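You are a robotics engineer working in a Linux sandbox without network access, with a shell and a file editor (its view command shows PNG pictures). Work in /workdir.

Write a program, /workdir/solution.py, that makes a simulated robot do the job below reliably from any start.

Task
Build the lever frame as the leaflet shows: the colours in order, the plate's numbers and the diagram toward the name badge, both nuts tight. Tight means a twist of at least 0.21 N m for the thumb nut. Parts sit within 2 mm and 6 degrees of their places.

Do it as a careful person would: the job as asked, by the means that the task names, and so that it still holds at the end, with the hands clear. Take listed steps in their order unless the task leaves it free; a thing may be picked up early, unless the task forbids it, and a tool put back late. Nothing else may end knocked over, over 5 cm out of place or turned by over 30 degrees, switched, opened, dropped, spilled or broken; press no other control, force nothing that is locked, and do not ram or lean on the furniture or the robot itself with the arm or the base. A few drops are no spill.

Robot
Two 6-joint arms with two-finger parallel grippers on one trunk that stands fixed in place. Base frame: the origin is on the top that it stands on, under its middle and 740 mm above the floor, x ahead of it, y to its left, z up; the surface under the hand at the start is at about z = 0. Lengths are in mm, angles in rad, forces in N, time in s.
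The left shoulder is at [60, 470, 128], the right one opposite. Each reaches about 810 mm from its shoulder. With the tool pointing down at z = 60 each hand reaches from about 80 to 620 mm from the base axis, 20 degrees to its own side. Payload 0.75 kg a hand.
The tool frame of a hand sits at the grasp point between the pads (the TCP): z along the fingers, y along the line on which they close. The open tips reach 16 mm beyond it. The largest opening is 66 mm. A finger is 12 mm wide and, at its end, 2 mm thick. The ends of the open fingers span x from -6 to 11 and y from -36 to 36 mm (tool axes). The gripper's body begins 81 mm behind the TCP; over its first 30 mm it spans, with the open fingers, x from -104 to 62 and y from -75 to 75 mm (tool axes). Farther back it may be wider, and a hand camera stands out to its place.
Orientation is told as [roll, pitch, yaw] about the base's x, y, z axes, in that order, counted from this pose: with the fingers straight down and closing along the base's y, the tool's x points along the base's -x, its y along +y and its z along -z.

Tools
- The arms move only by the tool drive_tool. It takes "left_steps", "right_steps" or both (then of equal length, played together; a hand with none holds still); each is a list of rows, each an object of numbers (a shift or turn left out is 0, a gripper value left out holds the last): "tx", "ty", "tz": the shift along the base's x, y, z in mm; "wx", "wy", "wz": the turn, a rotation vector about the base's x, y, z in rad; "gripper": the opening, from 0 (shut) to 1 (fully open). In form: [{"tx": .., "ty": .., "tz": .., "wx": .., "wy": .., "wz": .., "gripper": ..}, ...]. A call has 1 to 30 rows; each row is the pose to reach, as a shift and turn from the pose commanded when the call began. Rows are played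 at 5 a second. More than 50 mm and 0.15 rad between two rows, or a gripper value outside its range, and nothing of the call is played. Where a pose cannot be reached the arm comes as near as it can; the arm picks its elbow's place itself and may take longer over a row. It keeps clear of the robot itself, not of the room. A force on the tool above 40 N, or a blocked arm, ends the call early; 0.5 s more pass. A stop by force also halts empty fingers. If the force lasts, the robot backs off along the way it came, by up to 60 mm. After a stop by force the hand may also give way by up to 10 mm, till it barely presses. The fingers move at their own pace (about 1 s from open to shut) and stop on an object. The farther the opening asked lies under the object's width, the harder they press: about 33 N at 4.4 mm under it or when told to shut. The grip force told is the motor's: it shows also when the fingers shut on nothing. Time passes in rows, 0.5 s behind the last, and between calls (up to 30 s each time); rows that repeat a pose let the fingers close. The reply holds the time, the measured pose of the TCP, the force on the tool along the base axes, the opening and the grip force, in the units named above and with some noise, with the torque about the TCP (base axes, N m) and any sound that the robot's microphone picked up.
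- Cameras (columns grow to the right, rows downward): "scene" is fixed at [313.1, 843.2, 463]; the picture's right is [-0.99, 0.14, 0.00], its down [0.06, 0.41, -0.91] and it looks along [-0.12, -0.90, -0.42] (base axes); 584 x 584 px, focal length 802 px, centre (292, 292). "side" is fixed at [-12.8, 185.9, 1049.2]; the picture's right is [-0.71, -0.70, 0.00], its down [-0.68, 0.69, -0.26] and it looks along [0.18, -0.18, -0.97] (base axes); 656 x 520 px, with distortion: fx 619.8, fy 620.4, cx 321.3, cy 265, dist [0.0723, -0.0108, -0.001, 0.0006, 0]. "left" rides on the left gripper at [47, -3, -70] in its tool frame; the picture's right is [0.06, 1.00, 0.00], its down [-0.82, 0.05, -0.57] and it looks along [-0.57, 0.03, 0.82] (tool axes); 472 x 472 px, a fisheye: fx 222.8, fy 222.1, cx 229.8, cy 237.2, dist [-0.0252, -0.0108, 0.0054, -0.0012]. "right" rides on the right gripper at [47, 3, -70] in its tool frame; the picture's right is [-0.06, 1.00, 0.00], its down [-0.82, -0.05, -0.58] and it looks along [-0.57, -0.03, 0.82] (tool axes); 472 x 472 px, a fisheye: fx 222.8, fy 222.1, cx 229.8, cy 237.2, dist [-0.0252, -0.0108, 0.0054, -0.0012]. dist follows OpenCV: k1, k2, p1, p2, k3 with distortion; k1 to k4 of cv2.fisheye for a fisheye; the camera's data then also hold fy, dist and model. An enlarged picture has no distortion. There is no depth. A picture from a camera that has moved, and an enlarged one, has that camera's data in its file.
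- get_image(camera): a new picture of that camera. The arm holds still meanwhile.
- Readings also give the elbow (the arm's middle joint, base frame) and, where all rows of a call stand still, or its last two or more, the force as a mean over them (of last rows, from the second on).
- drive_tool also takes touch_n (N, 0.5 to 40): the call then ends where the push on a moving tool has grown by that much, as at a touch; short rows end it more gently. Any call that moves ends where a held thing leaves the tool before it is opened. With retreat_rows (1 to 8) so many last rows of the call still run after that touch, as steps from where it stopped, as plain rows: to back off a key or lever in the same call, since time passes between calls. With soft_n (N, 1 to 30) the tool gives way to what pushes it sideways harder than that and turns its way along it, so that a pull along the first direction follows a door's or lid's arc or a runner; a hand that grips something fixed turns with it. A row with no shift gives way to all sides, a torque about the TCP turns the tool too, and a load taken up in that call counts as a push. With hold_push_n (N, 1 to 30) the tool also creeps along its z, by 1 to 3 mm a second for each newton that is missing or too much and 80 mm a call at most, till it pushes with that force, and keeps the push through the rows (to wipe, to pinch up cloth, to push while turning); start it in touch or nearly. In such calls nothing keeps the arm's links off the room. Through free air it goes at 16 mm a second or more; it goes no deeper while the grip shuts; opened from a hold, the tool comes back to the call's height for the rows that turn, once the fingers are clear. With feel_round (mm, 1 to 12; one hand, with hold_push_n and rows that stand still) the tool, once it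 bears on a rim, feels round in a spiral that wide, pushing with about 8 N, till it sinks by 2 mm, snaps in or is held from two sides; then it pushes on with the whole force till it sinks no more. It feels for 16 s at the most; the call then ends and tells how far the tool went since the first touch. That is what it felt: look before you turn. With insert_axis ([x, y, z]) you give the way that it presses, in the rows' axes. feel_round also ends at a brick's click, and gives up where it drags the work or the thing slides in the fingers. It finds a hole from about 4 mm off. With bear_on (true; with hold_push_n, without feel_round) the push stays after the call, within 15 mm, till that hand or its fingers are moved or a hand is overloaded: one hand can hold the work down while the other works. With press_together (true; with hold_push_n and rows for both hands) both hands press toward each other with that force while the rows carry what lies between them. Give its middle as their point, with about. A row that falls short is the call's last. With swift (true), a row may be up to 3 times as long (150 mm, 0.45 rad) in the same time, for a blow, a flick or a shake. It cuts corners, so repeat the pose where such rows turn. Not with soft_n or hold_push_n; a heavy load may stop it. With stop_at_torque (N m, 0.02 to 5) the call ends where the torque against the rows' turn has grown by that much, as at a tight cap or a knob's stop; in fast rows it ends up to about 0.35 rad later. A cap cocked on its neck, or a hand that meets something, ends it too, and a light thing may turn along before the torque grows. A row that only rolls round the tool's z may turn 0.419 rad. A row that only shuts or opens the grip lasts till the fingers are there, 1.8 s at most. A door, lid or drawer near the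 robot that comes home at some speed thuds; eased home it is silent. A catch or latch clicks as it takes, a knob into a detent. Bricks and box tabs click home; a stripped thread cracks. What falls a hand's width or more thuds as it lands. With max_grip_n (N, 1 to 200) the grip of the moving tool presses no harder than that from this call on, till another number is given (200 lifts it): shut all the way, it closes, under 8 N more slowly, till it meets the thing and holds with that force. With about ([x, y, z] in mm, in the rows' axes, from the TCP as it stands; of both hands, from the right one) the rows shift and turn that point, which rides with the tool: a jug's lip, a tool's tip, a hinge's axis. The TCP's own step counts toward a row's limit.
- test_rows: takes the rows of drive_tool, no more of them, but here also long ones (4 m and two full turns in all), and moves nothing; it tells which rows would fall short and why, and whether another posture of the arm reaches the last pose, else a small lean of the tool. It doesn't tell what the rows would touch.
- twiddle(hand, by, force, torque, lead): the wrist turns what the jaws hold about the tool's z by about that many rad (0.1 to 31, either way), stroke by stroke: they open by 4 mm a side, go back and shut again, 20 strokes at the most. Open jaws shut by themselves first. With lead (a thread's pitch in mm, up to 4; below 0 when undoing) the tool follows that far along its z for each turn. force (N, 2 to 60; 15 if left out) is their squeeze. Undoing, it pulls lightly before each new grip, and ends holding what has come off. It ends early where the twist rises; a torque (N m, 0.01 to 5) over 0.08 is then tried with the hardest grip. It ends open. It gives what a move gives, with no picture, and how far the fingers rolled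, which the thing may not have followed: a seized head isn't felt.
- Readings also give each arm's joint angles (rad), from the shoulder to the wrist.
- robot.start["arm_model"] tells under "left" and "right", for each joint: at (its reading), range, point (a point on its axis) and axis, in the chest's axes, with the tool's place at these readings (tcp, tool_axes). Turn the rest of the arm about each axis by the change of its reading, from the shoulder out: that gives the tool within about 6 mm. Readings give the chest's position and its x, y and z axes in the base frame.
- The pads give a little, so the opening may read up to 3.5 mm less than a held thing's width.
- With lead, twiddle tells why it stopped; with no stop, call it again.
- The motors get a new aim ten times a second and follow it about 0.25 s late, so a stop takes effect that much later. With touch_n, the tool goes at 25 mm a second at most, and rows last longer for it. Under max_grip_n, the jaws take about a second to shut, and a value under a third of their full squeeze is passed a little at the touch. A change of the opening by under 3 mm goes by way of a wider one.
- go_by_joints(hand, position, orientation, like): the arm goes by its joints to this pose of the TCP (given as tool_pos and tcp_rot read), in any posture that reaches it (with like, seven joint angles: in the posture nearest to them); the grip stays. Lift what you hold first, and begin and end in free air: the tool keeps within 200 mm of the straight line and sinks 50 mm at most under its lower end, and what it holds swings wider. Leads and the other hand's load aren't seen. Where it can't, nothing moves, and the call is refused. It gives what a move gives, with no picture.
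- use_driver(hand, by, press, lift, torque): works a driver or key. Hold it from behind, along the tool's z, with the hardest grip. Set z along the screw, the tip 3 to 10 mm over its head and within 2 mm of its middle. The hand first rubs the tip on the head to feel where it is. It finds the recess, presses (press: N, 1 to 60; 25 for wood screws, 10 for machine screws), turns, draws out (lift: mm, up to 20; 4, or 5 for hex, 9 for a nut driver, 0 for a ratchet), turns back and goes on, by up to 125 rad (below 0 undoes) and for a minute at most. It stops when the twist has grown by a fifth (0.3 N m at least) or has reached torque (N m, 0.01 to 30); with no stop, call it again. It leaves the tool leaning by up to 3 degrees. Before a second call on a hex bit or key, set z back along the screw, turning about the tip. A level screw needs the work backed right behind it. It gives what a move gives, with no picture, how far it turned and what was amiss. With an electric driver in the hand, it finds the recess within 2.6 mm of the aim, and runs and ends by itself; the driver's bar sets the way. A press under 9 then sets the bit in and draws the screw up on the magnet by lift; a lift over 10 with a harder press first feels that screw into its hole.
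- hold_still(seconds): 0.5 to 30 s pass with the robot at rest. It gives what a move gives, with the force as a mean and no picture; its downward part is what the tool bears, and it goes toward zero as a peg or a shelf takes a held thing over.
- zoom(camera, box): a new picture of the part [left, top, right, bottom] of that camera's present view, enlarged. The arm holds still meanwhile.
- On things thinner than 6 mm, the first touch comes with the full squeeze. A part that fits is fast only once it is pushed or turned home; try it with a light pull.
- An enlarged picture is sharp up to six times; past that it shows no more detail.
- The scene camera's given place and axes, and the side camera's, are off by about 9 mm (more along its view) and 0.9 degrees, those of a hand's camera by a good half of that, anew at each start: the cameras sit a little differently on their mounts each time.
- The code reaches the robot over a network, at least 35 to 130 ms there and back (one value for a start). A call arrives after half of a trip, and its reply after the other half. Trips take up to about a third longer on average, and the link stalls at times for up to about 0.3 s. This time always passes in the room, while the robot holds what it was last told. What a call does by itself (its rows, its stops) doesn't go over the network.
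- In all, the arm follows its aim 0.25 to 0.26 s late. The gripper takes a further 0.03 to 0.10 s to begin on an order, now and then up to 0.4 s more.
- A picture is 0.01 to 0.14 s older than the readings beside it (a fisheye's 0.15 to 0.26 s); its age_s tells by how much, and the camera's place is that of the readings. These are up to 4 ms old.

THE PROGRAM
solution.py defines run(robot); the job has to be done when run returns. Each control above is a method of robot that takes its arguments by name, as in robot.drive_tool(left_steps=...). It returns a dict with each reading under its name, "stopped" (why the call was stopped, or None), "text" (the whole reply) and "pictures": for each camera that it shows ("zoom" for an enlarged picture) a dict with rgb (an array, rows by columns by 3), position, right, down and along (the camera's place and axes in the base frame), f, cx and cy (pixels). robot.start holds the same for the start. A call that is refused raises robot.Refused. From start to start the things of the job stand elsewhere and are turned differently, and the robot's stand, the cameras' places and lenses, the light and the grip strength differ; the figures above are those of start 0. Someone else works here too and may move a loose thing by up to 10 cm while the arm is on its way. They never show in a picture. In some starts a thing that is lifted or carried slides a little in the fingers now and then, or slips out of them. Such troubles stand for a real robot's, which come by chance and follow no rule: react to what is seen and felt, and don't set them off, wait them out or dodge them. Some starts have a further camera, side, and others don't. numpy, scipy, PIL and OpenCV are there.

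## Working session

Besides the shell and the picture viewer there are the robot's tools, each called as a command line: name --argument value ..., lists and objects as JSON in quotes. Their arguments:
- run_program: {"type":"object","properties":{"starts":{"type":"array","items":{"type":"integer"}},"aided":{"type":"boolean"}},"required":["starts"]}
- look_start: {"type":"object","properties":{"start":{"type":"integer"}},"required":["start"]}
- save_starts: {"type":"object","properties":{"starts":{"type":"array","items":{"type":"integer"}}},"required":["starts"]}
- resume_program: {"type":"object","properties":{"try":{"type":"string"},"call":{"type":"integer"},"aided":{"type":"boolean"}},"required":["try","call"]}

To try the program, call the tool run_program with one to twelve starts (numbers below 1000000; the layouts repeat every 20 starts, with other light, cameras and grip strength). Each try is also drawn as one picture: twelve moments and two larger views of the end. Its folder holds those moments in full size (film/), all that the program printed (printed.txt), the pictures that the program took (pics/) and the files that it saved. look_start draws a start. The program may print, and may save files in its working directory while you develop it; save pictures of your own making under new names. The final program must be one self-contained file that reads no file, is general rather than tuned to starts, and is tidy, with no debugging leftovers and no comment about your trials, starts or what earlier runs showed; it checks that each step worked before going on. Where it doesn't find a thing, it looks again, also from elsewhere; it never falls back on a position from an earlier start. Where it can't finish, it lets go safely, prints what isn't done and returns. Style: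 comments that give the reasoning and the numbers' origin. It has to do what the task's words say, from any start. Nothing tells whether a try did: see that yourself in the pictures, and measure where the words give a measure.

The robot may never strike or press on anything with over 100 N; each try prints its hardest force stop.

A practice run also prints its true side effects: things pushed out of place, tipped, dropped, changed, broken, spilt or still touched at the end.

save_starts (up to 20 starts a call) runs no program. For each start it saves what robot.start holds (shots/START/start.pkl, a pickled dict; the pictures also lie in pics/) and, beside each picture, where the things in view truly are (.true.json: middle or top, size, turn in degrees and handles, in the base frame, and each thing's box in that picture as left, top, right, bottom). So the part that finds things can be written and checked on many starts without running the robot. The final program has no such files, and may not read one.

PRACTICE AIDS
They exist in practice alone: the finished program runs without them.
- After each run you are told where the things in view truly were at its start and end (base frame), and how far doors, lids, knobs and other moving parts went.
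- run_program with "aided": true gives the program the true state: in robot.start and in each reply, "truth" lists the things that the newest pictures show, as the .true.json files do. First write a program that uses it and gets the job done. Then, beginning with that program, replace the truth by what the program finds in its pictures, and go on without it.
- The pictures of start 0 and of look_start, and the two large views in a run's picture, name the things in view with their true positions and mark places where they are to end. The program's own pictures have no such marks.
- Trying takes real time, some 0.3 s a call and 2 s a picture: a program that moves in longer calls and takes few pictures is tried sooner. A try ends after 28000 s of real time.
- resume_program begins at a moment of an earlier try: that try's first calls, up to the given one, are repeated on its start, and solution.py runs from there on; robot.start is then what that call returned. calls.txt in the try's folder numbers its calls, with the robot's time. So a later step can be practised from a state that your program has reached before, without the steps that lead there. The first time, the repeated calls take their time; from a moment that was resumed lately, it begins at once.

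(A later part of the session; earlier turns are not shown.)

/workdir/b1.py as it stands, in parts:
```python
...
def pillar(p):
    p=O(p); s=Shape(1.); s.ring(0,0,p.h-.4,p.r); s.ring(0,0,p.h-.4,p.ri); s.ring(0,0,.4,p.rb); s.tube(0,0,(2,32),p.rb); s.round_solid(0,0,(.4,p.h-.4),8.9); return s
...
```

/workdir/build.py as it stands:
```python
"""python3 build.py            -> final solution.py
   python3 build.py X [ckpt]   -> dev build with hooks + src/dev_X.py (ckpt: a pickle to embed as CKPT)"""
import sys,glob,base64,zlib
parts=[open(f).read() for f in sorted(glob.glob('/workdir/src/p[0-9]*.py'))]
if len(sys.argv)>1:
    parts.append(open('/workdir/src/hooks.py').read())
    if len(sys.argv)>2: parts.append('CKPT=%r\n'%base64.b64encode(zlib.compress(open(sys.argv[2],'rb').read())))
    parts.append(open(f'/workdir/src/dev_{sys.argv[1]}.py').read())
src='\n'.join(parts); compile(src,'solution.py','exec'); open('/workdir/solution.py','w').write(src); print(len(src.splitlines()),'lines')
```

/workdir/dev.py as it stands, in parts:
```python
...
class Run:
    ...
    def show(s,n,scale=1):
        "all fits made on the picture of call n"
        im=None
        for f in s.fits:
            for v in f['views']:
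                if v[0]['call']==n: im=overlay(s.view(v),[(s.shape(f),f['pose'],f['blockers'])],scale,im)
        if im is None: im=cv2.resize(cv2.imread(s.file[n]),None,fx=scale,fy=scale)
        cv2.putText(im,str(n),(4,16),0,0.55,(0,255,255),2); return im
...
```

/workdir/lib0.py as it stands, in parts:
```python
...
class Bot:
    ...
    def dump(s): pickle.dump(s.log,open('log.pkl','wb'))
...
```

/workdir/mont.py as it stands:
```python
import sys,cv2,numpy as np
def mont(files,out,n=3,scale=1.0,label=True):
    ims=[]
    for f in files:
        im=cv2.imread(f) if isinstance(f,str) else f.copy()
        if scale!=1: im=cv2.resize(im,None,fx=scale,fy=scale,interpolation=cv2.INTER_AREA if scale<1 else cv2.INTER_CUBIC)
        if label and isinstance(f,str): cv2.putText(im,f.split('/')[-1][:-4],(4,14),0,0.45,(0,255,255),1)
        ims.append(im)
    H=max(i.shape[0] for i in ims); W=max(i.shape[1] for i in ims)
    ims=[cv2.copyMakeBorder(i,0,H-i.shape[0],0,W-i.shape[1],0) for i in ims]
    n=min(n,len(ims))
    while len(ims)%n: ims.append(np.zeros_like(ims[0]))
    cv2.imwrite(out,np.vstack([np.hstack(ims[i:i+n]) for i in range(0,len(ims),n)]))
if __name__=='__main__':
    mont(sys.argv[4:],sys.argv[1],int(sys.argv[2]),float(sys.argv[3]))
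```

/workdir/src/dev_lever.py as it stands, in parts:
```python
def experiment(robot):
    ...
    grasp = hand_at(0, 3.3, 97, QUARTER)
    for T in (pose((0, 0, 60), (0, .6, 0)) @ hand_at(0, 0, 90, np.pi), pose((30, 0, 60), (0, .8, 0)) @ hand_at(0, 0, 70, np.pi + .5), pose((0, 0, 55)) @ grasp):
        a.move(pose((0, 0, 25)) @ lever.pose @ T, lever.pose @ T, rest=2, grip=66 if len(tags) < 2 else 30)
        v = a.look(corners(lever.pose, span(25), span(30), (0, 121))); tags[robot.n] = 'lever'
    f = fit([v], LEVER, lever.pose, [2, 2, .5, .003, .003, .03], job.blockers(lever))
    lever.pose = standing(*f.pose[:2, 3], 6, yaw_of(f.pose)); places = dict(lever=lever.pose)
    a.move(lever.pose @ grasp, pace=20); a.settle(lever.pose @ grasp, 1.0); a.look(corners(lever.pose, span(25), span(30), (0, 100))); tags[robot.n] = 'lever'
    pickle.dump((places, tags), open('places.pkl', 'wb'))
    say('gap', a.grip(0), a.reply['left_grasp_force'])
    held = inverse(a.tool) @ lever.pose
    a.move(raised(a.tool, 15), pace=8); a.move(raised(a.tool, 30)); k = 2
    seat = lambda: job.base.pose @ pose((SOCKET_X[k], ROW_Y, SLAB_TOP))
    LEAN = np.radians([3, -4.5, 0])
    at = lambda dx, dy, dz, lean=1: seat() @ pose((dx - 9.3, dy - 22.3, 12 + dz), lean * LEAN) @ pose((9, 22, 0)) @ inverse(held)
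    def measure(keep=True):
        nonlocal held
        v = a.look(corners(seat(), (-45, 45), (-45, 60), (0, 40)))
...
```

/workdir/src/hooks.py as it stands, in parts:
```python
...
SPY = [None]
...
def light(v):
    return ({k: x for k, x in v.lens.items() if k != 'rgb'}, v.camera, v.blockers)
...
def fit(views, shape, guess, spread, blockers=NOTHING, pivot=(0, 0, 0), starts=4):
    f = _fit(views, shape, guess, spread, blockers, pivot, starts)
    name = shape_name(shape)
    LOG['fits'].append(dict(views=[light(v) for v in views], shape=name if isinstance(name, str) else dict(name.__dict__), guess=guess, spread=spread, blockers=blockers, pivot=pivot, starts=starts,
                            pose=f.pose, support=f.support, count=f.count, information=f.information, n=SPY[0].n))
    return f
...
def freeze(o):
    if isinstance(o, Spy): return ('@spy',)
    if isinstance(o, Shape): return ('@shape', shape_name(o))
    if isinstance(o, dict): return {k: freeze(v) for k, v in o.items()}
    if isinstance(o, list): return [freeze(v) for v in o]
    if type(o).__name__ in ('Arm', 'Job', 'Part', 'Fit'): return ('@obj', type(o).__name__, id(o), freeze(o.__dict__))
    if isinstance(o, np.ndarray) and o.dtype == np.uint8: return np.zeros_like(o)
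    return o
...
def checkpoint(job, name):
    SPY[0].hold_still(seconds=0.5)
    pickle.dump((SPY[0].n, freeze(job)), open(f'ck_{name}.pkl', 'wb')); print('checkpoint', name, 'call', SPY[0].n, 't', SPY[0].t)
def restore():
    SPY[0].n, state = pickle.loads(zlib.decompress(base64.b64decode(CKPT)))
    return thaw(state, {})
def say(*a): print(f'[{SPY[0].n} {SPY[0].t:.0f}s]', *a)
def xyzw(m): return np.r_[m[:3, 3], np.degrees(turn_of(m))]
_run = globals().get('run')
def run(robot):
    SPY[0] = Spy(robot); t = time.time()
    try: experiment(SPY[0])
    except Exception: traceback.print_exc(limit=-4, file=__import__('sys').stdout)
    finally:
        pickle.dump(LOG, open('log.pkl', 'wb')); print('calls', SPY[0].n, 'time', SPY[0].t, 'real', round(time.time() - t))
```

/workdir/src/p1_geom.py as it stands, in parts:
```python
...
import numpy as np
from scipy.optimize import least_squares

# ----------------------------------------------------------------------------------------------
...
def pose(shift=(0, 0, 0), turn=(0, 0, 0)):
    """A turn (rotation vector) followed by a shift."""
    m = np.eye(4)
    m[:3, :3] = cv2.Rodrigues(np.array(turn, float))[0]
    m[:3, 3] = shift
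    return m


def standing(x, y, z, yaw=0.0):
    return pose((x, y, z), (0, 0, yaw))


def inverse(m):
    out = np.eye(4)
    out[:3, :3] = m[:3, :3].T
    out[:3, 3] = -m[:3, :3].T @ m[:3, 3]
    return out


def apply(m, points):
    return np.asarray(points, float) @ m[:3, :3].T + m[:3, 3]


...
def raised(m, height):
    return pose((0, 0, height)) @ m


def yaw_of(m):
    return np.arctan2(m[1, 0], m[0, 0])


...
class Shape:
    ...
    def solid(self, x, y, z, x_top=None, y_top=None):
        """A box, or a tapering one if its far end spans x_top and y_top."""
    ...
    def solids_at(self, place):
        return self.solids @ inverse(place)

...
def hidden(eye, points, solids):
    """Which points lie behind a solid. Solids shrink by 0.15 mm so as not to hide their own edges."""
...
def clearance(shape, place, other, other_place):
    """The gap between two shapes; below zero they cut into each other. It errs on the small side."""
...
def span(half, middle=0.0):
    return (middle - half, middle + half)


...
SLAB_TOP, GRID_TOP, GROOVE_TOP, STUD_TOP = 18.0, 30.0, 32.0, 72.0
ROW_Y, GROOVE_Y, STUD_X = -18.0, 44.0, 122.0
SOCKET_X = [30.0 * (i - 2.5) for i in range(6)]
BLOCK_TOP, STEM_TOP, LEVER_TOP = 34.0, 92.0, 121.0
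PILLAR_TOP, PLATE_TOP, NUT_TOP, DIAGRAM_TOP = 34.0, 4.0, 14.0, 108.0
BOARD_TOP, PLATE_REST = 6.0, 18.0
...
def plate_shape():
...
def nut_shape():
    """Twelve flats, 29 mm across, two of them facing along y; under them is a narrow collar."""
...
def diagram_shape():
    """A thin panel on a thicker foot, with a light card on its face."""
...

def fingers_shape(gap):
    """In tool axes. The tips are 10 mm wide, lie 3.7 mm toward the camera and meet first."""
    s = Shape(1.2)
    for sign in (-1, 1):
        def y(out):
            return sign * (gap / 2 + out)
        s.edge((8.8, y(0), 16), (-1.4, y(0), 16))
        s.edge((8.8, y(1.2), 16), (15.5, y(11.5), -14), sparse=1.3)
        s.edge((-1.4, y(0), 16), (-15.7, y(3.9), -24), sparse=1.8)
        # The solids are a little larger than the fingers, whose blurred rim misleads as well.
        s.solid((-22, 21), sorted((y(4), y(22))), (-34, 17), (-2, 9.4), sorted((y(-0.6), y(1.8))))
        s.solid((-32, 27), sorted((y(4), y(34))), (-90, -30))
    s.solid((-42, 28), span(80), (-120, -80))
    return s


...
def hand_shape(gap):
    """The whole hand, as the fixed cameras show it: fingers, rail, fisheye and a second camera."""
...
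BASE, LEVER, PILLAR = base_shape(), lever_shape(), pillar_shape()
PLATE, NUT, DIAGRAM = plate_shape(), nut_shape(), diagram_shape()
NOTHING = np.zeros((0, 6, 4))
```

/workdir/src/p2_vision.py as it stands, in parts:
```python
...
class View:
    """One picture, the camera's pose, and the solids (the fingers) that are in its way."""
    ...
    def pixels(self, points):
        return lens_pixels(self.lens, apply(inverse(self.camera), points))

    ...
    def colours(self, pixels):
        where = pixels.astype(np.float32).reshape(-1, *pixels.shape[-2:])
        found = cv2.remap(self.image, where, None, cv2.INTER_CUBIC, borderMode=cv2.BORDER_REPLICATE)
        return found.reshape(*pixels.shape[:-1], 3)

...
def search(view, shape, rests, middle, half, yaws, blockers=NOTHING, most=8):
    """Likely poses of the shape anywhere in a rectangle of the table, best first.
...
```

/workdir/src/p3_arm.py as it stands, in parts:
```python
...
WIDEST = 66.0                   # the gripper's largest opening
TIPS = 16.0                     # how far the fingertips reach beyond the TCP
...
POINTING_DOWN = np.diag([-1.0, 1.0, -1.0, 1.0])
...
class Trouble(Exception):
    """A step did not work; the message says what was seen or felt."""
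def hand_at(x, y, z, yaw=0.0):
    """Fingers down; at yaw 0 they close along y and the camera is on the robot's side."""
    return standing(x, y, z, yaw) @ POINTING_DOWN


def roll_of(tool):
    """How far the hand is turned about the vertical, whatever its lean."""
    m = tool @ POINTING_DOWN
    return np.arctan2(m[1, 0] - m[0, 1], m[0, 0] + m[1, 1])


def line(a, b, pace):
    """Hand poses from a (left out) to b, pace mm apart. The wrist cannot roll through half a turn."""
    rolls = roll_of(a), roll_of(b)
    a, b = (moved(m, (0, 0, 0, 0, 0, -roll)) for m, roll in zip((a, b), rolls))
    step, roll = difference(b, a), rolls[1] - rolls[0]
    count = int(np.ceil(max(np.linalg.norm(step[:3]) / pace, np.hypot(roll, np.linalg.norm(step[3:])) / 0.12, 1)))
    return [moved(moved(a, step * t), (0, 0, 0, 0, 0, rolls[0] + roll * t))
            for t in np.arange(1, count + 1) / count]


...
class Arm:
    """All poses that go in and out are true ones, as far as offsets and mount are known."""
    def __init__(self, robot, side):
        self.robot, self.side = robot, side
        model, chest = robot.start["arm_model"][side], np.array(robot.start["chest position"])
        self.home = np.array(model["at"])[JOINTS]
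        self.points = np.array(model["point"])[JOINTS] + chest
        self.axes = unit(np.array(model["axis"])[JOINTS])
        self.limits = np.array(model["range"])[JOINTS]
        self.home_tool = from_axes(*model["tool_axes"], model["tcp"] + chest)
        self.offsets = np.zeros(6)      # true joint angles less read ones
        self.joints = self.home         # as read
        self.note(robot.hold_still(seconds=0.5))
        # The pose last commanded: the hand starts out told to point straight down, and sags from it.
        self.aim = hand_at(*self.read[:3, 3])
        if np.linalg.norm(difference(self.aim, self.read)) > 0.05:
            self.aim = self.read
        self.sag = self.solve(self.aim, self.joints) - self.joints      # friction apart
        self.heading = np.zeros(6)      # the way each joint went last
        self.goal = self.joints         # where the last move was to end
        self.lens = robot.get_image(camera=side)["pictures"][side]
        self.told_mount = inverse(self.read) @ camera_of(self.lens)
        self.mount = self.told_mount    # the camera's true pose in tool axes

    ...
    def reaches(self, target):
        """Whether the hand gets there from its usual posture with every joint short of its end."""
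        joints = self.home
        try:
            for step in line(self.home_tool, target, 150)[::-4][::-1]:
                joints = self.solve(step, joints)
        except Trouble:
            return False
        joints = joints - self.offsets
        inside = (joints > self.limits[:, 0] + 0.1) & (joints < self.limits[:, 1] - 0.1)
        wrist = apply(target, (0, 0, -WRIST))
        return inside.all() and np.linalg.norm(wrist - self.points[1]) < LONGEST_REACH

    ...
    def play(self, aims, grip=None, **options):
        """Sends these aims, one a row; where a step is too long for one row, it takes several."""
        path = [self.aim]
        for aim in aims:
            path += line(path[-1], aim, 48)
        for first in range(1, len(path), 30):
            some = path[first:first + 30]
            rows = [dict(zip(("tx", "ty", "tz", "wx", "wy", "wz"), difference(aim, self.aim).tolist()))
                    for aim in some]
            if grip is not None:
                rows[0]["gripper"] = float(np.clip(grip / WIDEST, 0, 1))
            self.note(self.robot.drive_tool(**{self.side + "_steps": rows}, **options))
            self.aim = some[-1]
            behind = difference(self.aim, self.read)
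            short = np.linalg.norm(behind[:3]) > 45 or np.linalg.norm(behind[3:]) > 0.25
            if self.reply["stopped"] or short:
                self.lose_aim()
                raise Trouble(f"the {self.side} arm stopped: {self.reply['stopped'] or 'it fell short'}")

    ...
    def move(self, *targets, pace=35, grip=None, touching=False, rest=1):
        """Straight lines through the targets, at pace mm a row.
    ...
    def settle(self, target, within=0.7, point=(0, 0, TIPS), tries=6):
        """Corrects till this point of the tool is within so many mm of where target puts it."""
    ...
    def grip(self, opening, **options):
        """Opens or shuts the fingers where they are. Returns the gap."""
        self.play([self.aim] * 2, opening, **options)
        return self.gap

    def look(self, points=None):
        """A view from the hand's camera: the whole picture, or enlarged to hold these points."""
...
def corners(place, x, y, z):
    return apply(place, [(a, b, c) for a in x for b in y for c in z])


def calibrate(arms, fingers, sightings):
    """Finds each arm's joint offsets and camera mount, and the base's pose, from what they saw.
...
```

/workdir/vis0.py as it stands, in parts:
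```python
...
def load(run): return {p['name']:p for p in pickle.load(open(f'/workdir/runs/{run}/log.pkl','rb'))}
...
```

```bash
cd /workdir && python3 - <<'E'
p='src/p3_arm.py'; s=open(p).read()
s=s.replace('''def line(a, b, pace):
    """Hand poses from a (left out) to b, pace mm apart. The wrist cannot roll through half a turn."""''','''def line(a, b, pace, turn=0.11):
    """Hand poses from a (left out) to b, pace mm and turn rad apart at the most.

    The wrist's roll has an end, so the hand never turns through the yaw of 180 degrees."""''')
s=s.replace('''    count = int(np.ceil(max(np.linalg.norm(step[:3]) / pace, np.hypot(roll, np.linalg.norm(step[3:])) / 0.12, 1)))
''','''    angle = np.hypot(roll, np.linalg.norm(step[3:]))
    count = int(np.ceil(max(np.linalg.norm(step[:3]) / pace, angle / turn, 1)))
''')
s=s.replace("path += line(path[-1], aim, 48)","path += line(path[-1], aim, 48, 0.14)")
s=s.replace("for step in line(self.home_tool, target, 150)[::-4][::-1]:","for step in line(self.home_tool, target, 400, 0.8):")
s=s.replace("""        self.goal = self.joints         # where the last move was to end
""","""        self.goal = self.joints         # where the last move was to end
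        self.load = None                # the part in the fingers
""")
open(p,'w').write(s)
p='src/p1_geom.py'; s=open(p).read()
s=s.replace("from scipy.optimize import least_squares\n","from scipy.optimize import least_squares, linear_sum_assignment\nfrom scipy.sparse.csgraph import dijkstra\n")
s=s.replace('''def fingers_shape(gap):''','''def leaflet_shape():
    """In the robot's axes: it leans back behind the work, and is only ever in the way."""
    s = Shape(5)
    s.solid((403, 600), (-160, 260), (0, 266), x_top=(595, 600))
    return s


def fingers_shape(gap):''')
s=s.replace("PLATE, NUT, DIAGRAM = plate_shape(), nut_shape(), diagram_shape()","PLATE, NUT, DIAGRAM, LEAFLET = plate_shape(), nut_shape(), diagram_shape(), leaflet_shape()")
open(p,'w').write(s)
E
cat > src/p4_job.py <<'E'

# ----------------------------------------------------------------------------------------------
# The bench: where the things are, and how to get a hand or a part from one place to another
# ----------------------------------------------------------------------------------------------

QUARTER = np.pi / 2
PAD_X = 3.7                     # the middle of the fingertips, in tool axes
CLUTTER_TOP = 20.0              # the boards, with their pockets and rails, are no higher
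# The leaflet's levers 1 to 6, and how their paint looks in this room's light.
PAINTS = {"yellow": (175, 135, 25), "red": (135, 30, 25), "blue": (40, 55, 100),
          "black": (33, 30, 27), "brown": (85, 52, 33), "white": (175, 165, 150)}


class Part:
    def __init__(self, name, shape, place):
        self.name, self.shape, self.pose = name, shape, place
        self.held = None        # its pose in tool axes while a hand has it


def level(place, z):
    return standing(place[0, 3], place[1, 3], z, yaw_of(place))


def paint_of(view, place, blockers):
    """The logarithm of a lever's colour, taken from its block."""
    spots = [(x, y, BLOCK_TOP) for x in (-5, 0, 5) for y in (-18, -13, 10, 14, 18)]
    spots += [(x, y, z) for x in span(9) for y in (-15, -5, 5, 15) for z in (16, 22, 28)]
    spots = apply(place, spots)
    solids = np.concatenate([LEVER.solids_at(place), blockers, view.blockers])
    spots = spots[~hidden(view.camera[:3, 3], spots, solids)]
    return np.log(np.median(view.colours(view.pixels(spots)), 0).clip(0) + 10)


class Bench:
    def __init__(self, robot):
        self.robot = robot
        self.left, self.right = Arm(robot, "left"), Arm(robot, "right")
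        self.base = None
        self.parts = []

    def blockers(self, *but):
        solids = [part.shape.solids_at(part.pose) for part in self.parts if part not in but]
        return np.concatenate([NOTHING] + solids)

    def room(self, arm, tool, gap, but=None):
        """How far the hand at this pose, and what it holds, stay from everything else."""
        bodies = [(hand_shape(round(gap)), tool)]
        if arm.load:
            bodies.append((arm.load.shape, tool @ arm.load.held))
        others = [(p.shape, p.pose) for p in self.parts if p not in (arm.load, but)] + [(LEAFLET, np.eye(4))]
        return min(clearance(*body, *other) for body in bodies for other in others)

    def travel(self, arm, target, grip=None):
        """Takes the hand there by the shortest way that keeps 15 mm off all things."""
        start, gap = arm.tool, max(arm.gap, grip or 0)
        ends = [(end[:3, 3], self.room(arm, end, gap)) for end in (start, target)]

        def free(a, b):
            poses, i = line(a, b, 5, 0.04), 0
            while i < len(poses):
                # Near its ends the way cannot be freer than they are.
                need = min(15, *(room - 1 + 0.2 * np.linalg.norm(poses[i][:3, 3] - at) for at, room in ends))
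                spare = self.room(arm, poses[i], gap) - need
                if spare < 0:
                    return False
                i += 1 + int(spare / 10)
            return True

        # Ways lead over things, or along the free strip between the work and the robot.
        aside = 130 if arm is self.left else -130
        spots = [start, target]
        for end in (start, target):
            heights = [0] + [z - end[2, 3] for z in range(80, 290, 34) if z > end[2, 3] + 10]
            spots += [pose((x, y, z)) @ end for x, y in ((0, 0), (-80, 0), (-80, aside)) for z in heights
                      if (x or z) and end[0, 3] + x > 140]
        places = np.array([spot[:3, 3] for spot in spots])
        costs = np.linalg.norm(places[:, None] - places, axis=2) + 60          # a corner takes time too
        reaches = functools.cache(lambda i: i < 2 or arm.reaches(spots[i]))
        passes = functools.cache(lambda i, j: free(spots[i], spots[j]))
        while True:
            before = dijkstra(costs, indices=0, return_predecessors=True)[1]
            if before[1] < 0:
                raise Trouble(f"the {arm.side} hand finds no free way to {np.round(target[:3, 3])}")
            way = [1]
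            while way[0]:
                way.insert(0, before[way[0]])
            for i, j in zip(way, way[1:]):
                if not reaches(j):
                    costs[:, j] = np.inf
                    break
                if not passes(i, j):
                    costs[i, j] = np.inf
                    break
            else:
                return arm.move(*[spots[i] for i in way[1:]], grip=grip, rest=2)

    def park(self, arm):
        self.travel(arm, hand_at(290, 310 if arm is self.left else -300, 225))

    def survey(self):
        """Calibrates both arms on the base, which each of them looks at from four sides."""
        arms, fingers, sightings = (self.left, self.right), [], []
        for arm in arms:
            self.park(arm)
            shape = fingers_shape(arm.gap)
            shape.solids = NOTHING
            seen = fit([View(arm.look().lens, arm.told_mount)], shape, np.eye(4), [5, 4, 7] + [0.008] * 3)
            seen.pose = inverse(arm.told_mount) @ seen.pose
            arm.mount = inverse(seen.pose)
            fingers.append(seen)
        for arm, sign in zip(arms, (1, -1)):
            for x, y, z, yaw in ((300, 130, 210, 0), (270, 70, 150, -90), (290, 0, 150, 0), (220, 40, 180, 45)):
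                arm.move(hand_at(x, 20 + sign * y, z, sign * np.radians(yaw)), rest=2)
                view = arm.look()
                guesses = search(view, BASE, [standing(0, 0, -12), standing(0, 0, 12)], np.array([280, 45]),
                                 (75, 75), np.radians(np.arange(-120, -59, 5)), most=4)
                seen = max((fit([view], BASE, guess, [6, 6, 12, 0.06, 0.06, 0.03], starts=2)
                            for guess in guesses), key=lambda f: f.count)
                seen.pose = inverse(view.camera) @ seen.pose
                sightings.append((arm, arm.joints, seen))
            self.park(arm)
        place, worst = calibrate(arms, fingers, sightings)
        self.base = Part("base", BASE, place)
        self.parts.append(self.base)
        return worst

    def spot(self, view, shape, z, middle, half, yaws, count, apart):
        """The best few sightings of a shape that stands at height z."""
        guesses = search(view, shape, [standing(0, 0, z)], np.array(middle), half, np.radians(yaws),
                         self.blockers(), most=4 + 2 * count)
        spread = [2, 2, 1, 0.005, 0.005, 0.08 if len(yaws) > 1 else 0.001]
        fits = [fit([view], shape, guess, spread, self.blockers(), starts=2) for guess in guesses]
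        best = []
        for seen in sorted(fits, key=lambda f: -f.support):
            if all(np.linalg.norm((seen.pose - other.pose)[:2, 3]) > apart for other in best):
                best.append(seen)
        return best[:count]

    def take_stock(self):
        view = self.left.look()
        seen = self.spot(view, LEVER, BOARD_TOP, (265, 325), (125, 125), range(-130, -49, 10), 6, 35)
        solids = [LEVER.solids_at(one.pose) for one in seen]
        paints = np.array([paint_of(view, one.pose, np.concatenate(solids)) for one in seen])
        # The six together tell the picture's brightness and colour cast.
        known = np.log(np.array(list(PAINTS.values())) + 10)
        unlike = np.linalg.norm((known - known.mean(0))[:, None] - (paints - paints.mean(0)), axis=2)
        say('paint', np.round(np.exp(paints) - 10)[linear_sum_assignment(unlike)[1]].astype(int).tolist(), [round(f.support, 2) for f in seen])
        self.levers = [Part(f"{name} lever", LEVER, level(seen[i].pose, BOARD_TOP))
                       for name, i in zip(PAINTS, linear_sum_assignment(unlike)[1])]
        self.parts += self.levers
        self.right.move(hand_at(330, -300, 225), rest=2)
        view = self.right.look()
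        found = []
        for name, shape, z, yaws, count in (("diagram", DIAGRAM, BOARD_TOP, range(-110, -69, 5), 1),
                                            ("plate", PLATE, PLATE_REST, range(-110, -69, 5), 1),
                                            ("pillar", PILLAR, BOARD_TOP, [0], 2), ("nut", NUT, BOARD_TOP, [0, 10, 20], 2)):
            if name == "pillar":
                self.right.move(hand_at(240, -290, 190), rest=2)
                view = self.right.look()
            seen = self.spot(view, shape, z, (290, -285), (150, 150), yaws, count, 20)
            say(name, [(np.round(xyzw(f.pose)[[0, 1, 2, 5]]).tolist(), round(f.support, 2)) for f in seen])
            found.append([Part(name, shape, level(one.pose, z)) for one in seen])
            self.parts += found[-1]
        (self.diagram,), (self.plate,), self.pillars, self.nuts = found

    def check(self, arm, part, spread=2.0):
        """Looks closely at a part that stands, and notes where it is."""
        view = arm.look(apply(part.pose, part.shape.hull * 1.25))
        turn = 0.001 if part.shape is PILLAR else spread / np.abs(part.shape.hull[:, :2]).max() * 0.4
        seen = fit([view], part.shape, part.pose, [spread, spread, 0.7, 0.003, 0.003, turn], self.blockers(part))
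        say('check', part.name, round(seen.support, 2), np.round(xyzw(inverse(part.pose) @ seen.pose), 1))
        if seen.support < 0.55:
            raise Trouble(f"the {part.name} is not where it was")
        part.pose = level(seen.pose, part.pose[2, 3])

    def pick(self, arm, part, grasp, width, turns=(0,)):
        """grasp: the tool's pose in the part's axes. turns: those that leave the part looking the same."""
        opening = min(width + 22, WIDEST)

        def worth(place):
            tool = place @ grasp
            if not arm.reaches(tool):
                return -np.inf
            return min(self.room(arm, tool, opening, part), 15) - abs(roll_of(tool))

        part.pose = max((part.pose @ standing(0, 0, 0, turn) for turn in turns), key=worth)
        if worth(part.pose) < -2:
            raise Trouble(f"the {arm.side} hand cannot get at the {part.name}")
        over = apply(part.pose, part.shape.hull)[:, 2].max() - apply(part.pose @ grasp, (0, 0, TIPS))[2]
        self.travel(arm, raised(part.pose @ grasp, over + 18), grip=opening)
        self.check(arm, part)
        arm.move(raised(part.pose @ grasp, over), part.pose @ grasp, pace=12)
        arm.settle(part.pose @ grasp)
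        gap = arm.grip(0)
        say('gap', gap, arm.reply[arm.side + '_grasp_force'], np.round(xyzw(inverse(part.pose @ grasp) @ arm.tool), 1))
        if not width - 3.5 < gap < width + 2:
            arm.grip(opening)
            raise Trouble(f"the fingers closed to {gap:.0f} mm on the {part.name}")
        arm.load, part.held = part, inverse(arm.tool) @ part.pose
        # The fingers draw the part into their middle.
        part.held[1, 3] -= apply(part.held, apply(grasp, (0, 0, TIPS)))[1]
        here = arm.tool
        arm.move(raised(here, 16), pace=6, rest=0)
        arm.move(raised(here, 32))

    def sight(self, arm, points):
        """One picture tells how the held part sits in the fingers and where the base is."""
        part = arm.load
        place = arm.tool @ part.held
        view = arm.look(np.vstack([apply(self.base.pose, points), apply(place, part.shape.points)]))
        # The part can slide on the pads and swing about the line between them, but hardly otherwise.
        across = np.abs(part.held[1, :3]) > 0.7
        spread = np.r_[np.where(across, 0.4, 1.0), np.where(across, 0.03, 0.007)]
        if part.shape is PILLAR:
            spread[5] = 0.001
        pads = apply(inverse(part.held), (PAD_X, 0, TIPS - 3))
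        seen = fit([view], part.shape, arm.tool @ part.held, spread, pivot=pads)
        slid = xyzw(inverse(arm.tool @ part.held) @ seen.pose)
        if seen.support < 0.5:
            raise Trouble(f"the {part.name} is no longer seen in the fingers")
        part.pose, part.held = seen.pose, inverse(arm.tool) @ seen.pose
        base = fit([view], BASE, level(self.base.pose, 0), [1.5, 1.5, 1, 0.003, 0.003, 0.006],
                   self.blockers(self.base), pivot=np.mean(points, 0))
        say('sight', round(seen.support, 2), np.round(slid, 1), 'base', round(base.support, 2), np.round(xyzw(inverse(self.base.pose) @ base.pose), 1))
        if base.support < 0.4:
            raise Trouble("the base is not where it was")
        self.base.pose = base.pose

    def let_go(self, arm, wider, rise):
        part = arm.load
        part.pose = arm.tool @ part.held
        arm.grip(min(arm.gap + wider, WIDEST))
        arm.load = part.held = None
        arm.move(raised(arm.tool, rise), pace=12)
E
cat > src/p5_steps.py <<'E'

# ----------------------------------------------------------------------------------------------
# The leaflet's steps
# ----------------------------------------------------------------------------------------------

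class Job(Bench):
    def set_lever(self, number):
        arm, lever = self.left, self.levers[number]
        seat = standing(SOCKET_X[number], ROW_Y, SLAB_TOP)
        near = corners(seat, span(45), (-45, 60), (0, 40))
        self.pick(arm, lever, hand_at(0, PAD_X - 2, 97, QUARTER), 6)
        # The socket has 0.3 mm of play and no chamfer, and the arm is good to 1 mm. So the lever
        # leans, dips its lowest corner in, slides it into the socket's corner and stands up there.
        corner, mouth = np.array([-9, -22, 0]), np.array([-9.3, -22.3, GRID_TOP - SLAB_TOP])

        def at(x, y, z, lean):
            dipped = pose(mouth + (x, y, z), lean * np.radians([3, -4.5, 0])) @ pose(-corner)
            return self.base.pose @ seat @ dipped @ inverse(lever.held)

        self.travel(arm, at(12, 0, 24, 0.5))
        for _ in range(4):
            arm.move(at(2, 2, 9, 1), pace=10)
            self.sight(arm, near)
            arm.move(at(2, 2, 3, 1), pace=5)
            arm.settle(at(2, 2, 3, 1), 0.7, apply(lever.held, corner), 4)
            arm.move(at(2, 2, -2.5, 1), at(-2, -2, -5, 1), at(-1.5, -1.5, -9, 0.5), at(-0.5, -0.5, -12.5, 0),
                     touching=True, pace=1.5)
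            self.sight(arm, near)
            off = xyzw(inverse(self.base.pose @ seat) @ lever.pose)
            say('SEAT', lever.name, np.round(off, 1), arm.reply['left_ft_force'])
            if off[2] < 3:
                return self.let_go(arm, 9, 50)
            arm.move(at(0, 0, 6, 0), touching=True, pace=5)
        raise Trouble(f"the {lever.name} does not go into its socket")

    def hand_over(self, part, grasp, width, turns):
        """The left stud is beyond the right arm's reach, so its parts go by way of the table."""
        arm = self.right
        self.pick(arm, part, grasp, width, turns)
        spot = level(self.base.pose @ pose((30, -112, 0)), 0) @ standing(0, 0, 0, np.pi) @ inverse(part.held)
        self.travel(arm, raised(spot, 35))
        arm.move(raised(spot, 5), pace=12)
        arm.settle(raised(spot, 5), 1.5, tries=2)
        arm.move(raised(spot, -1.5), touching=True, pace=2)
        self.let_go(arm, 16, 40)
        part.pose = level(part.pose, 0)
        self.park(arm)

    def set_pillar(self, pillar, side):
        arm = self.right if side > 0 else self.left
        grasp, turns = hand_at(PAD_X, 0, PILLAR_TOP + 3), np.arange(12) * np.pi / 6
        if arm is self.left:
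            self.hand_over(pillar, grasp, 18, turns)
        self.pick(arm, pillar, grasp, 18, turns)
        # The camera goes on the outer side, where it clears the levers.
        seat = standing(side * STUD_X, ROW_Y, 0, np.pi if side > 0 else 0)
        near = corners(seat, (-30, 70), span(60), (SLAB_TOP, STUD_TOP))

        def at(z):
            return self.base.pose @ seat @ pose((0, 0, z)) @ inverse(pillar.held)

        self.travel(arm, at(STUD_TOP + 20))
        for _ in range(4):
            arm.move(at(STUD_TOP + 7), pace=10)
            self.sight(arm, near)
            arm.move(at(STUD_TOP + 3), pace=5)
            arm.settle(at(STUD_TOP + 3), 0.5, pillar.held[:3, 3])
            say('over', np.round(xyzw(inverse(self.base.pose @ seat) @ arm.tool @ pillar.held), 1))
            arm.move(at(STUD_TOP - 8), touching=True, pace=1.5)
            off = xyzw(inverse(self.base.pose @ seat) @ arm.tool @ pillar.held)
            say('PILLAR', np.round(off, 1), arm.reply[arm.side + '_ft_force'])
            if off[2] < STUD_TOP - 4.5:
                arm.move(at(SLAB_TOP - 1), touching=True, pace=5)
                self.sight(arm, near)
                say('DOWN', np.round(xyzw(inverse(self.base.pose @ seat) @ pillar.pose), 1), arm.reply[arm.side + '_ft_force'])
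                self.let_go(arm, 12, 50)
                return self.park(arm)
            arm.move(at(STUD_TOP + 5), touching=True, pace=5)
        raise Trouble("the pillar does not go on its stud")
E
cat > src/dev_a.py <<'E'
def experiment(robot):
    job = Job(robot); say('survey', job.survey()); job.take_stock()
    job.left.move(pose((230, 50, 220), (0, -.5, 0)) @ hand_at(0, 0, 0), rest=2); job.left.look()
    for k in range(6): job.set_lever(k)
    job.park(job.left); checkpoint(job, 'levers')
    a, b = sorted(job.pillars, key=lambda p: -p.pose[1, 3])
    job.set_pillar(a, -1); job.set_pillar(b, 1); checkpoint(job, 'pillars')
E
python3 - <<'E'
s=open('/workdir/src/hooks.py').read()
s=s.replace("('Arm', 'Job', 'Part', 'Fit')","('Arm', 'Job', 'Part', 'Fit')")
s=s.replace("    if isinstance(o, list): return [freeze(v) for v in o]","    if isinstance(o, list): return [freeze(v) for v in o]")
open('/workdir/src/hooks.py','w').write(s)
E
python3 build.py a
```

```text
1201 lines
```

run_program --starts '[16]' --aided true

```text
start 16: the program ran to its end; ended at 83 s after 51 calls; force stops 0; side effects: none; picture: runs/013_start16/film.png
truly, at the start (base frame, mm): lever frame base middle [286.0, 68.0, 36.0], turned -85.0 degrees; yellow signal lever middle [317.0, 326.0, 67.0], turned -95.0 degrees; red signal lever middle [236.0, 389.0, 67.0], turned -95.0 degrees; blue signal lever middle [312.0, 270.0, 67.0], turned -95.0 degrees; black signal lever middle [231.0, 333.0, 67.0], turned -95.0 degrees; brown signal lever middle [321.0, 382.0, 67.0], turned -95.0 degrees; white signal lever middle [227.0, 277.0, 67.0], turned -95.0 degrees; slotted plate middle [285.0, -277.0, 21.0], turned -89.0 degrees; spacer pillar middle [202.0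, -164.0, 23.0], turned -89.0 degrees; spacer pillar middle [203.0, -214.0, 23.0], turned -89.0 degrees; track diagram middle [375.0, -275.0, 60.0], turned -89.0 degrees; thumb nut middle [209.0, -319.0, 13.0], turned 91.0 degrees; thumb nut middle [210.0, -384.0, 13.0], turned 91.0 degrees; lever frame leaflet middle [493.0, 63.0, 133.0], turned -89.0 degrees; lever board middle [274.0, 330.0, 7.0], turned -95.0 degrees; fittings board middle [290.0, -277.0, 10.0], turned -89.0 degrees
truly, at the end (base frame, mm): lever frame base middle [286.0, 68.0, 36.0], turned -85.0 degrees; yellow signal lever middle [261.0, 141.0, 79.0], turned -84.0 degrees; red signal lever middle [236.0, 389.0, 67.0], turned -95.0 degrees; blue signal lever middle [312.0, 270.0, 67.0], turned -95.0 degrees; black signal lever middle [231.0, 333.0, 67.0], turned -95.0 degrees; brown signal lever middle [321.0, 382.0, 67.0], turned -95.0 degrees; white signal lever middle [227.0, 277.0, 67.0], turned -95.0 degrees; slotted plate middle [285.0, -277.0, 21.0], turned -89.0 degrees; spacer pillar middle [202.0, -164.0, 23.0], turned -89.0 degrees; spacer pillar middle [203.0, -214.0, 23.0], turned -89.0 degrees; track diagram middle [375.0, -275.0, 60.0], turned -89.0 degrees; thumb nut middle [209.0, -319.0, 13.0], turned 91.0 degrees; thumb nut middle [210.0, -384.0, 13.0], turned 91.0 degrees; fittings board middle [290.0, -277.0, 10.0], turned -89.0 degrees; lever board middle [274.0, 330.0, 7.0], turned -95.0 degrees; lever frame leaflet middle [493.0, 63.0, 133.0], turned -89.0 degrees
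[26 46s] survey 1.5770217333663459
[27 46s] paint [[145, 111, 29], [122, 39, 29], [54, 55, 66], [47, 43, 38], [85, 54, 34], [187, 175, 158]] [np.float64(0.95), np.float64(0.84), np.float64(0.83), np.float64(0.75), np.float64(0.74), np.float64(0.72)]
[29 49s] diagram [([365.0, -268.0, 6.0, -89.0], np.float64(0.73))]
[29 49s] plate [([282.0, -280.0, 18.0, -89.0], np.float64(0.86))]
[31 52s] pillar [([199.0, -167.0, 6.0, -0.0], np.float64(0.88)), ([201.0, -217.0, 5.0, -0.0], np.float64(0.86))]
[31 52s] nut [([206.0, -323.0, 5.0, 12.0], np.float64(0.88)), ([207.0, -387.0, 6.0, 12.0], np.float64(0.87))]
[35 58s] check yellow lever 0.86 [-0.3  0.   1.1 -0.3 -0.  -0.9]
[39 64s] gap 4.8 33.2 [-0.5 -0.3 -0.4  0.1  0.3 -0.5]
[44 72s] sight 0.88 [-0.4  0.8  1.2  0.1 -0.   0.1] base 0.95 [-0.7  0.7 -0.   0.   0.1  0.1]
[49 80s] sight 0.84 [ 0.6  2.6  0.8  3.  -0.3  0.2] base 0.91 [ 0.   0.2  0.4  0.  -0.  -0. ]
[49 80s] SEAT yellow lever [ 0.1  2.1  1.3  2.9 -0.7  0.2] [-1.5, 2.4, 0.6]
Traceback (most recent call last):
  File "solution.py", line 1198, in experiment
    for k in range(6): job.set_lever(k)
                       ~~~~~~~~~~~~~^^^
  File "solution.py", line 1044, in set_lever
    self.pick(arm, lever, hand_at(0, PAD_X - 2, 97, QUARTER), 6)
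    ~~~~~~~~~^^^^^^^^^^^^^^^^^^^^^^^^^^^^^^^^^^^^^^^^^^^^^^^^^^^
  File "solution.py", line 988, in pick
    self.travel(arm, raised(part.pose @ grasp, over + 18), grip=opening)
    ~~~~~~~~~~~^^^^^^^^^^^^^^^^^^^^^^^^^^^^^^^^^^^^^^^^^^^^^^^^^^^^^^^^^
  File "solution.py", line 881, in travel
    raise Trouble(f"the {arm.side} hand finds no free way to {np.round(target[:3, 3])}")
<run_path>.Trouble: the left hand finds no free way to [236. 386. 161.]
calls 51 time 83.0 real 96
```

```bash
cd /workdir && python3 - <<'E'
from dev import *
r=Run('013_start16')
mont([r.show(n,1.4) for n in(29,35,44,49,31,32+1)],'v/a.png',3); print('ok')
E
```

```text
ok
```

View /workdir/v/a.png

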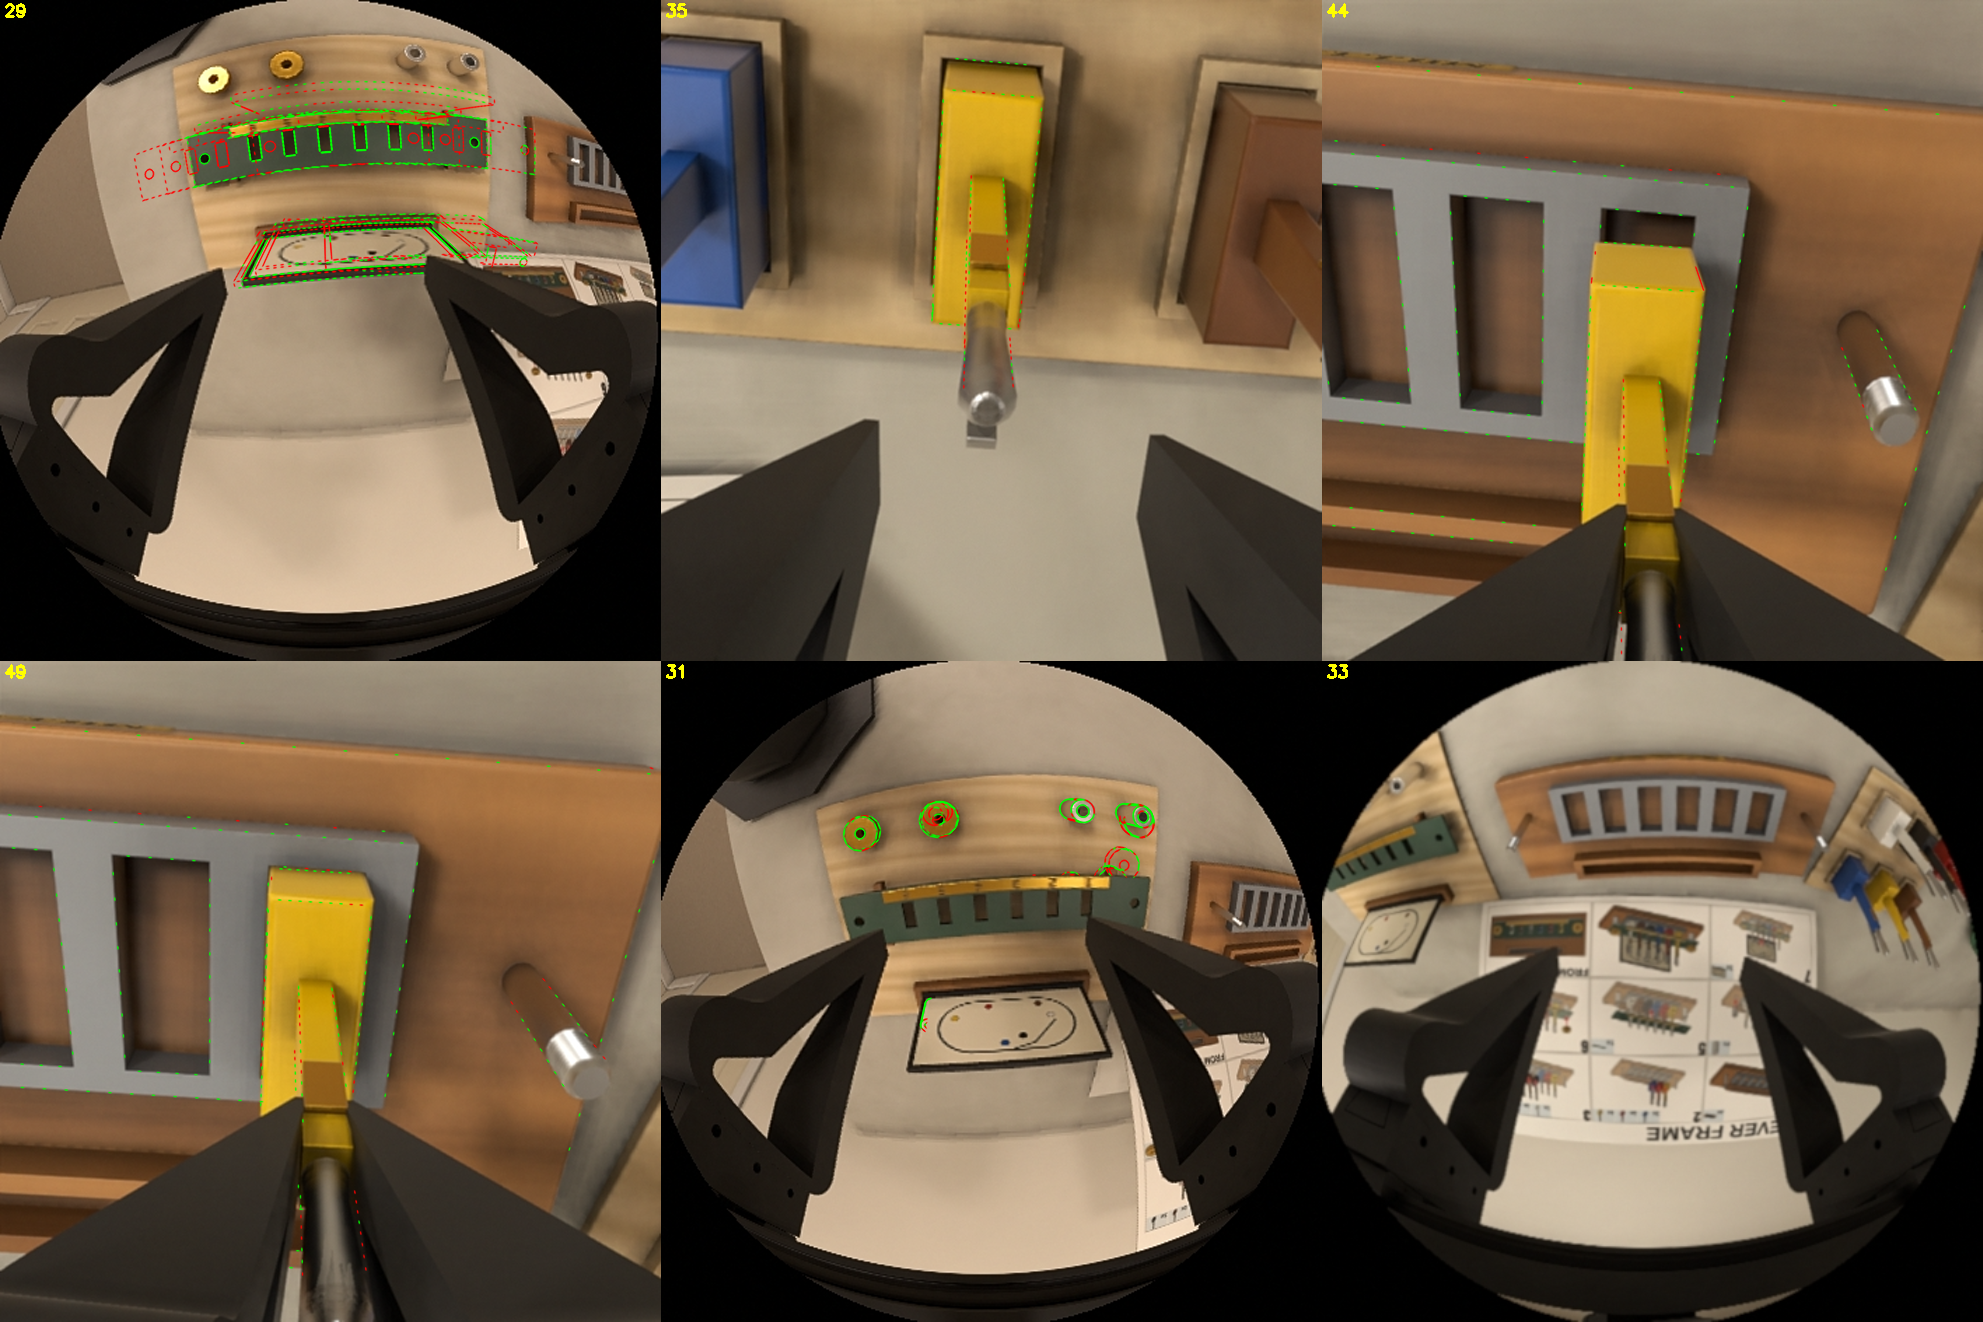

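```bash
cd /workdir && python3 - <<'E'
s=open('src/hooks.py').read()
s=s.replace("""    except Exception: traceback.print_exc(limit=-4, file=__import__('sys').stdout)
""","""    except Exception:
        traceback.print_exc(limit=-3, file=__import__('sys').stdout)
        if JOB: pickle.dump((SPY[0].n, freeze(JOB[-1])), open('ck_fail.pkl', 'wb'))
""")
s=s.replace("_run = globals().get('run')","""JOB = []
_init = Bench.__init__
def init(self, robot): JOB.append(self); _init(self, robot)
Bench.__init__ = init
_run = globals().get('run')""")
s=s.replace("    return thaw(state, {})","    JOB.append(thaw(state, {})); return JOB[-1]")
s=s.replace("def say(*a): print(f'[{SPY[0].n} {SPY[0].t:.0f}s]', *a)","def say(*a): print(f'[{SPY[0].n} {SPY[0].t:.0f}s]', ' '.join(str(x) for x in a).replace('np.float64', '').replace('  ', ' ').replace('  ', ' '))")
open('src/hooks.py','w').write(s)
s=open('dev.py').read()
s+='''
def say(*a): print(*a)
def thaw(o, seen):
    if isinstance(o, tuple) and o and isinstance(o[0], str) and o[0][:1] == '@':
        if o[0] == '@spy': return None
        if o[0] == '@shape': return globals()[o[1]]
        if o[2] not in seen:
            seen[o[2]] = x = object.__new__(globals()[o[1]]); x.__dict__.update(thaw(o[3], seen))
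        return seen[o[2]]
    if isinstance(o, dict): return {k: thaw(v, seen) for k, v in o.items()}
    if isinstance(o, list): return [thaw(v, seen) for v in o]
    return o
def loadjob(run,name='fail'): return thaw(pickle.load(open(glob.glob(f'/workdir/runs/{run}')[0]+f'/ck_{name}.pkl','rb'))[1],{})
'''
open('dev.py','w').write(s)
E
python3 - <<'E'
import sys; sys.path.insert(0,'/workdir')
from dev import *
r=Run('013_start16')
print(xyzw(r.moves[-1]['tool']@POINTING_DOWN))
T=r.moves[-1]['tool']; L=[f for f in r.fits if f['shape']=='LEVER'][-1]['pose']
for z in(0,5,10,20,40): print(z,clearance(hand_shape(28),raised(T,z),LEVER,L),clearance(hand_shape(28),raised(T,z),LEAFLET,np.eye(4)))
print(clearance(hand_shape(28),hand_at(236,386,161),LEAFLET,np.eye(4)))
v=r.view([l for l in r.looks if l['n']==31][0]['view'])
g=search(v,DIAGRAM,[standing(0,0,6)],np.array((290,-285)),(150,150),np.radians(range(-110,-69,5)),most=6)
for p in g:
    f=fit([v],DIAGRAM,p,[2,2,1,.005,.005,.08],starts=2); print(xyzw(p),xyzw(f.pose),f.support,f.count)
E
```

```text
[262.99 141.14 162.76   0.06   0.67   5.32]
0 10.357447880892387 87.05182516011138
5 9.960611989872106 88.20969297815725
10 14.433950172493468 93.20934879655724
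20 24.42010047828424 95.83349286776092
40 44.39240108986576 104.61415333786618
95.636
[ 370.41 -277.4     6.      0.      0.    -90.  ] [ 370.91 -278.64    5.82   -0.04    0.03  -88.9 ] 0.882451675715614 165.55700239081986
[ 370.41 -235.      6.      0.      0.    -90.  ] [ 369.83 -235.49    6.06   -0.02   -0.    -88.88] 0.7341379336216162 101.76571990367509
[ 360.27 -279.93    6.      0.      0.    -80.  ] [ 361.86 -279.29    5.85    0.11   -0.04  -88.74] 0.6258716383361748 116.1185738653511
[ 362.81 -274.86    6.      0.      0.   -100.  ] [ 370.56 -278.64    6.06   -0.1     0.06  -88.94] 0.8640157748191185 162.1334802693581
[ 183.08 -289.38    6.      0.      0.    -90.  ] [ 182.35 -289.02    5.79    0.2    -0.21  -90.86] 0.5158262083029538 52.74938578810111
[ 183.08 -274.86    6.      0.      0.    -90.  ] [ 182.8  -276.38    5.72    0.42   -0.36  -91.05] 0.5511690472205277 56.12663141737141
```

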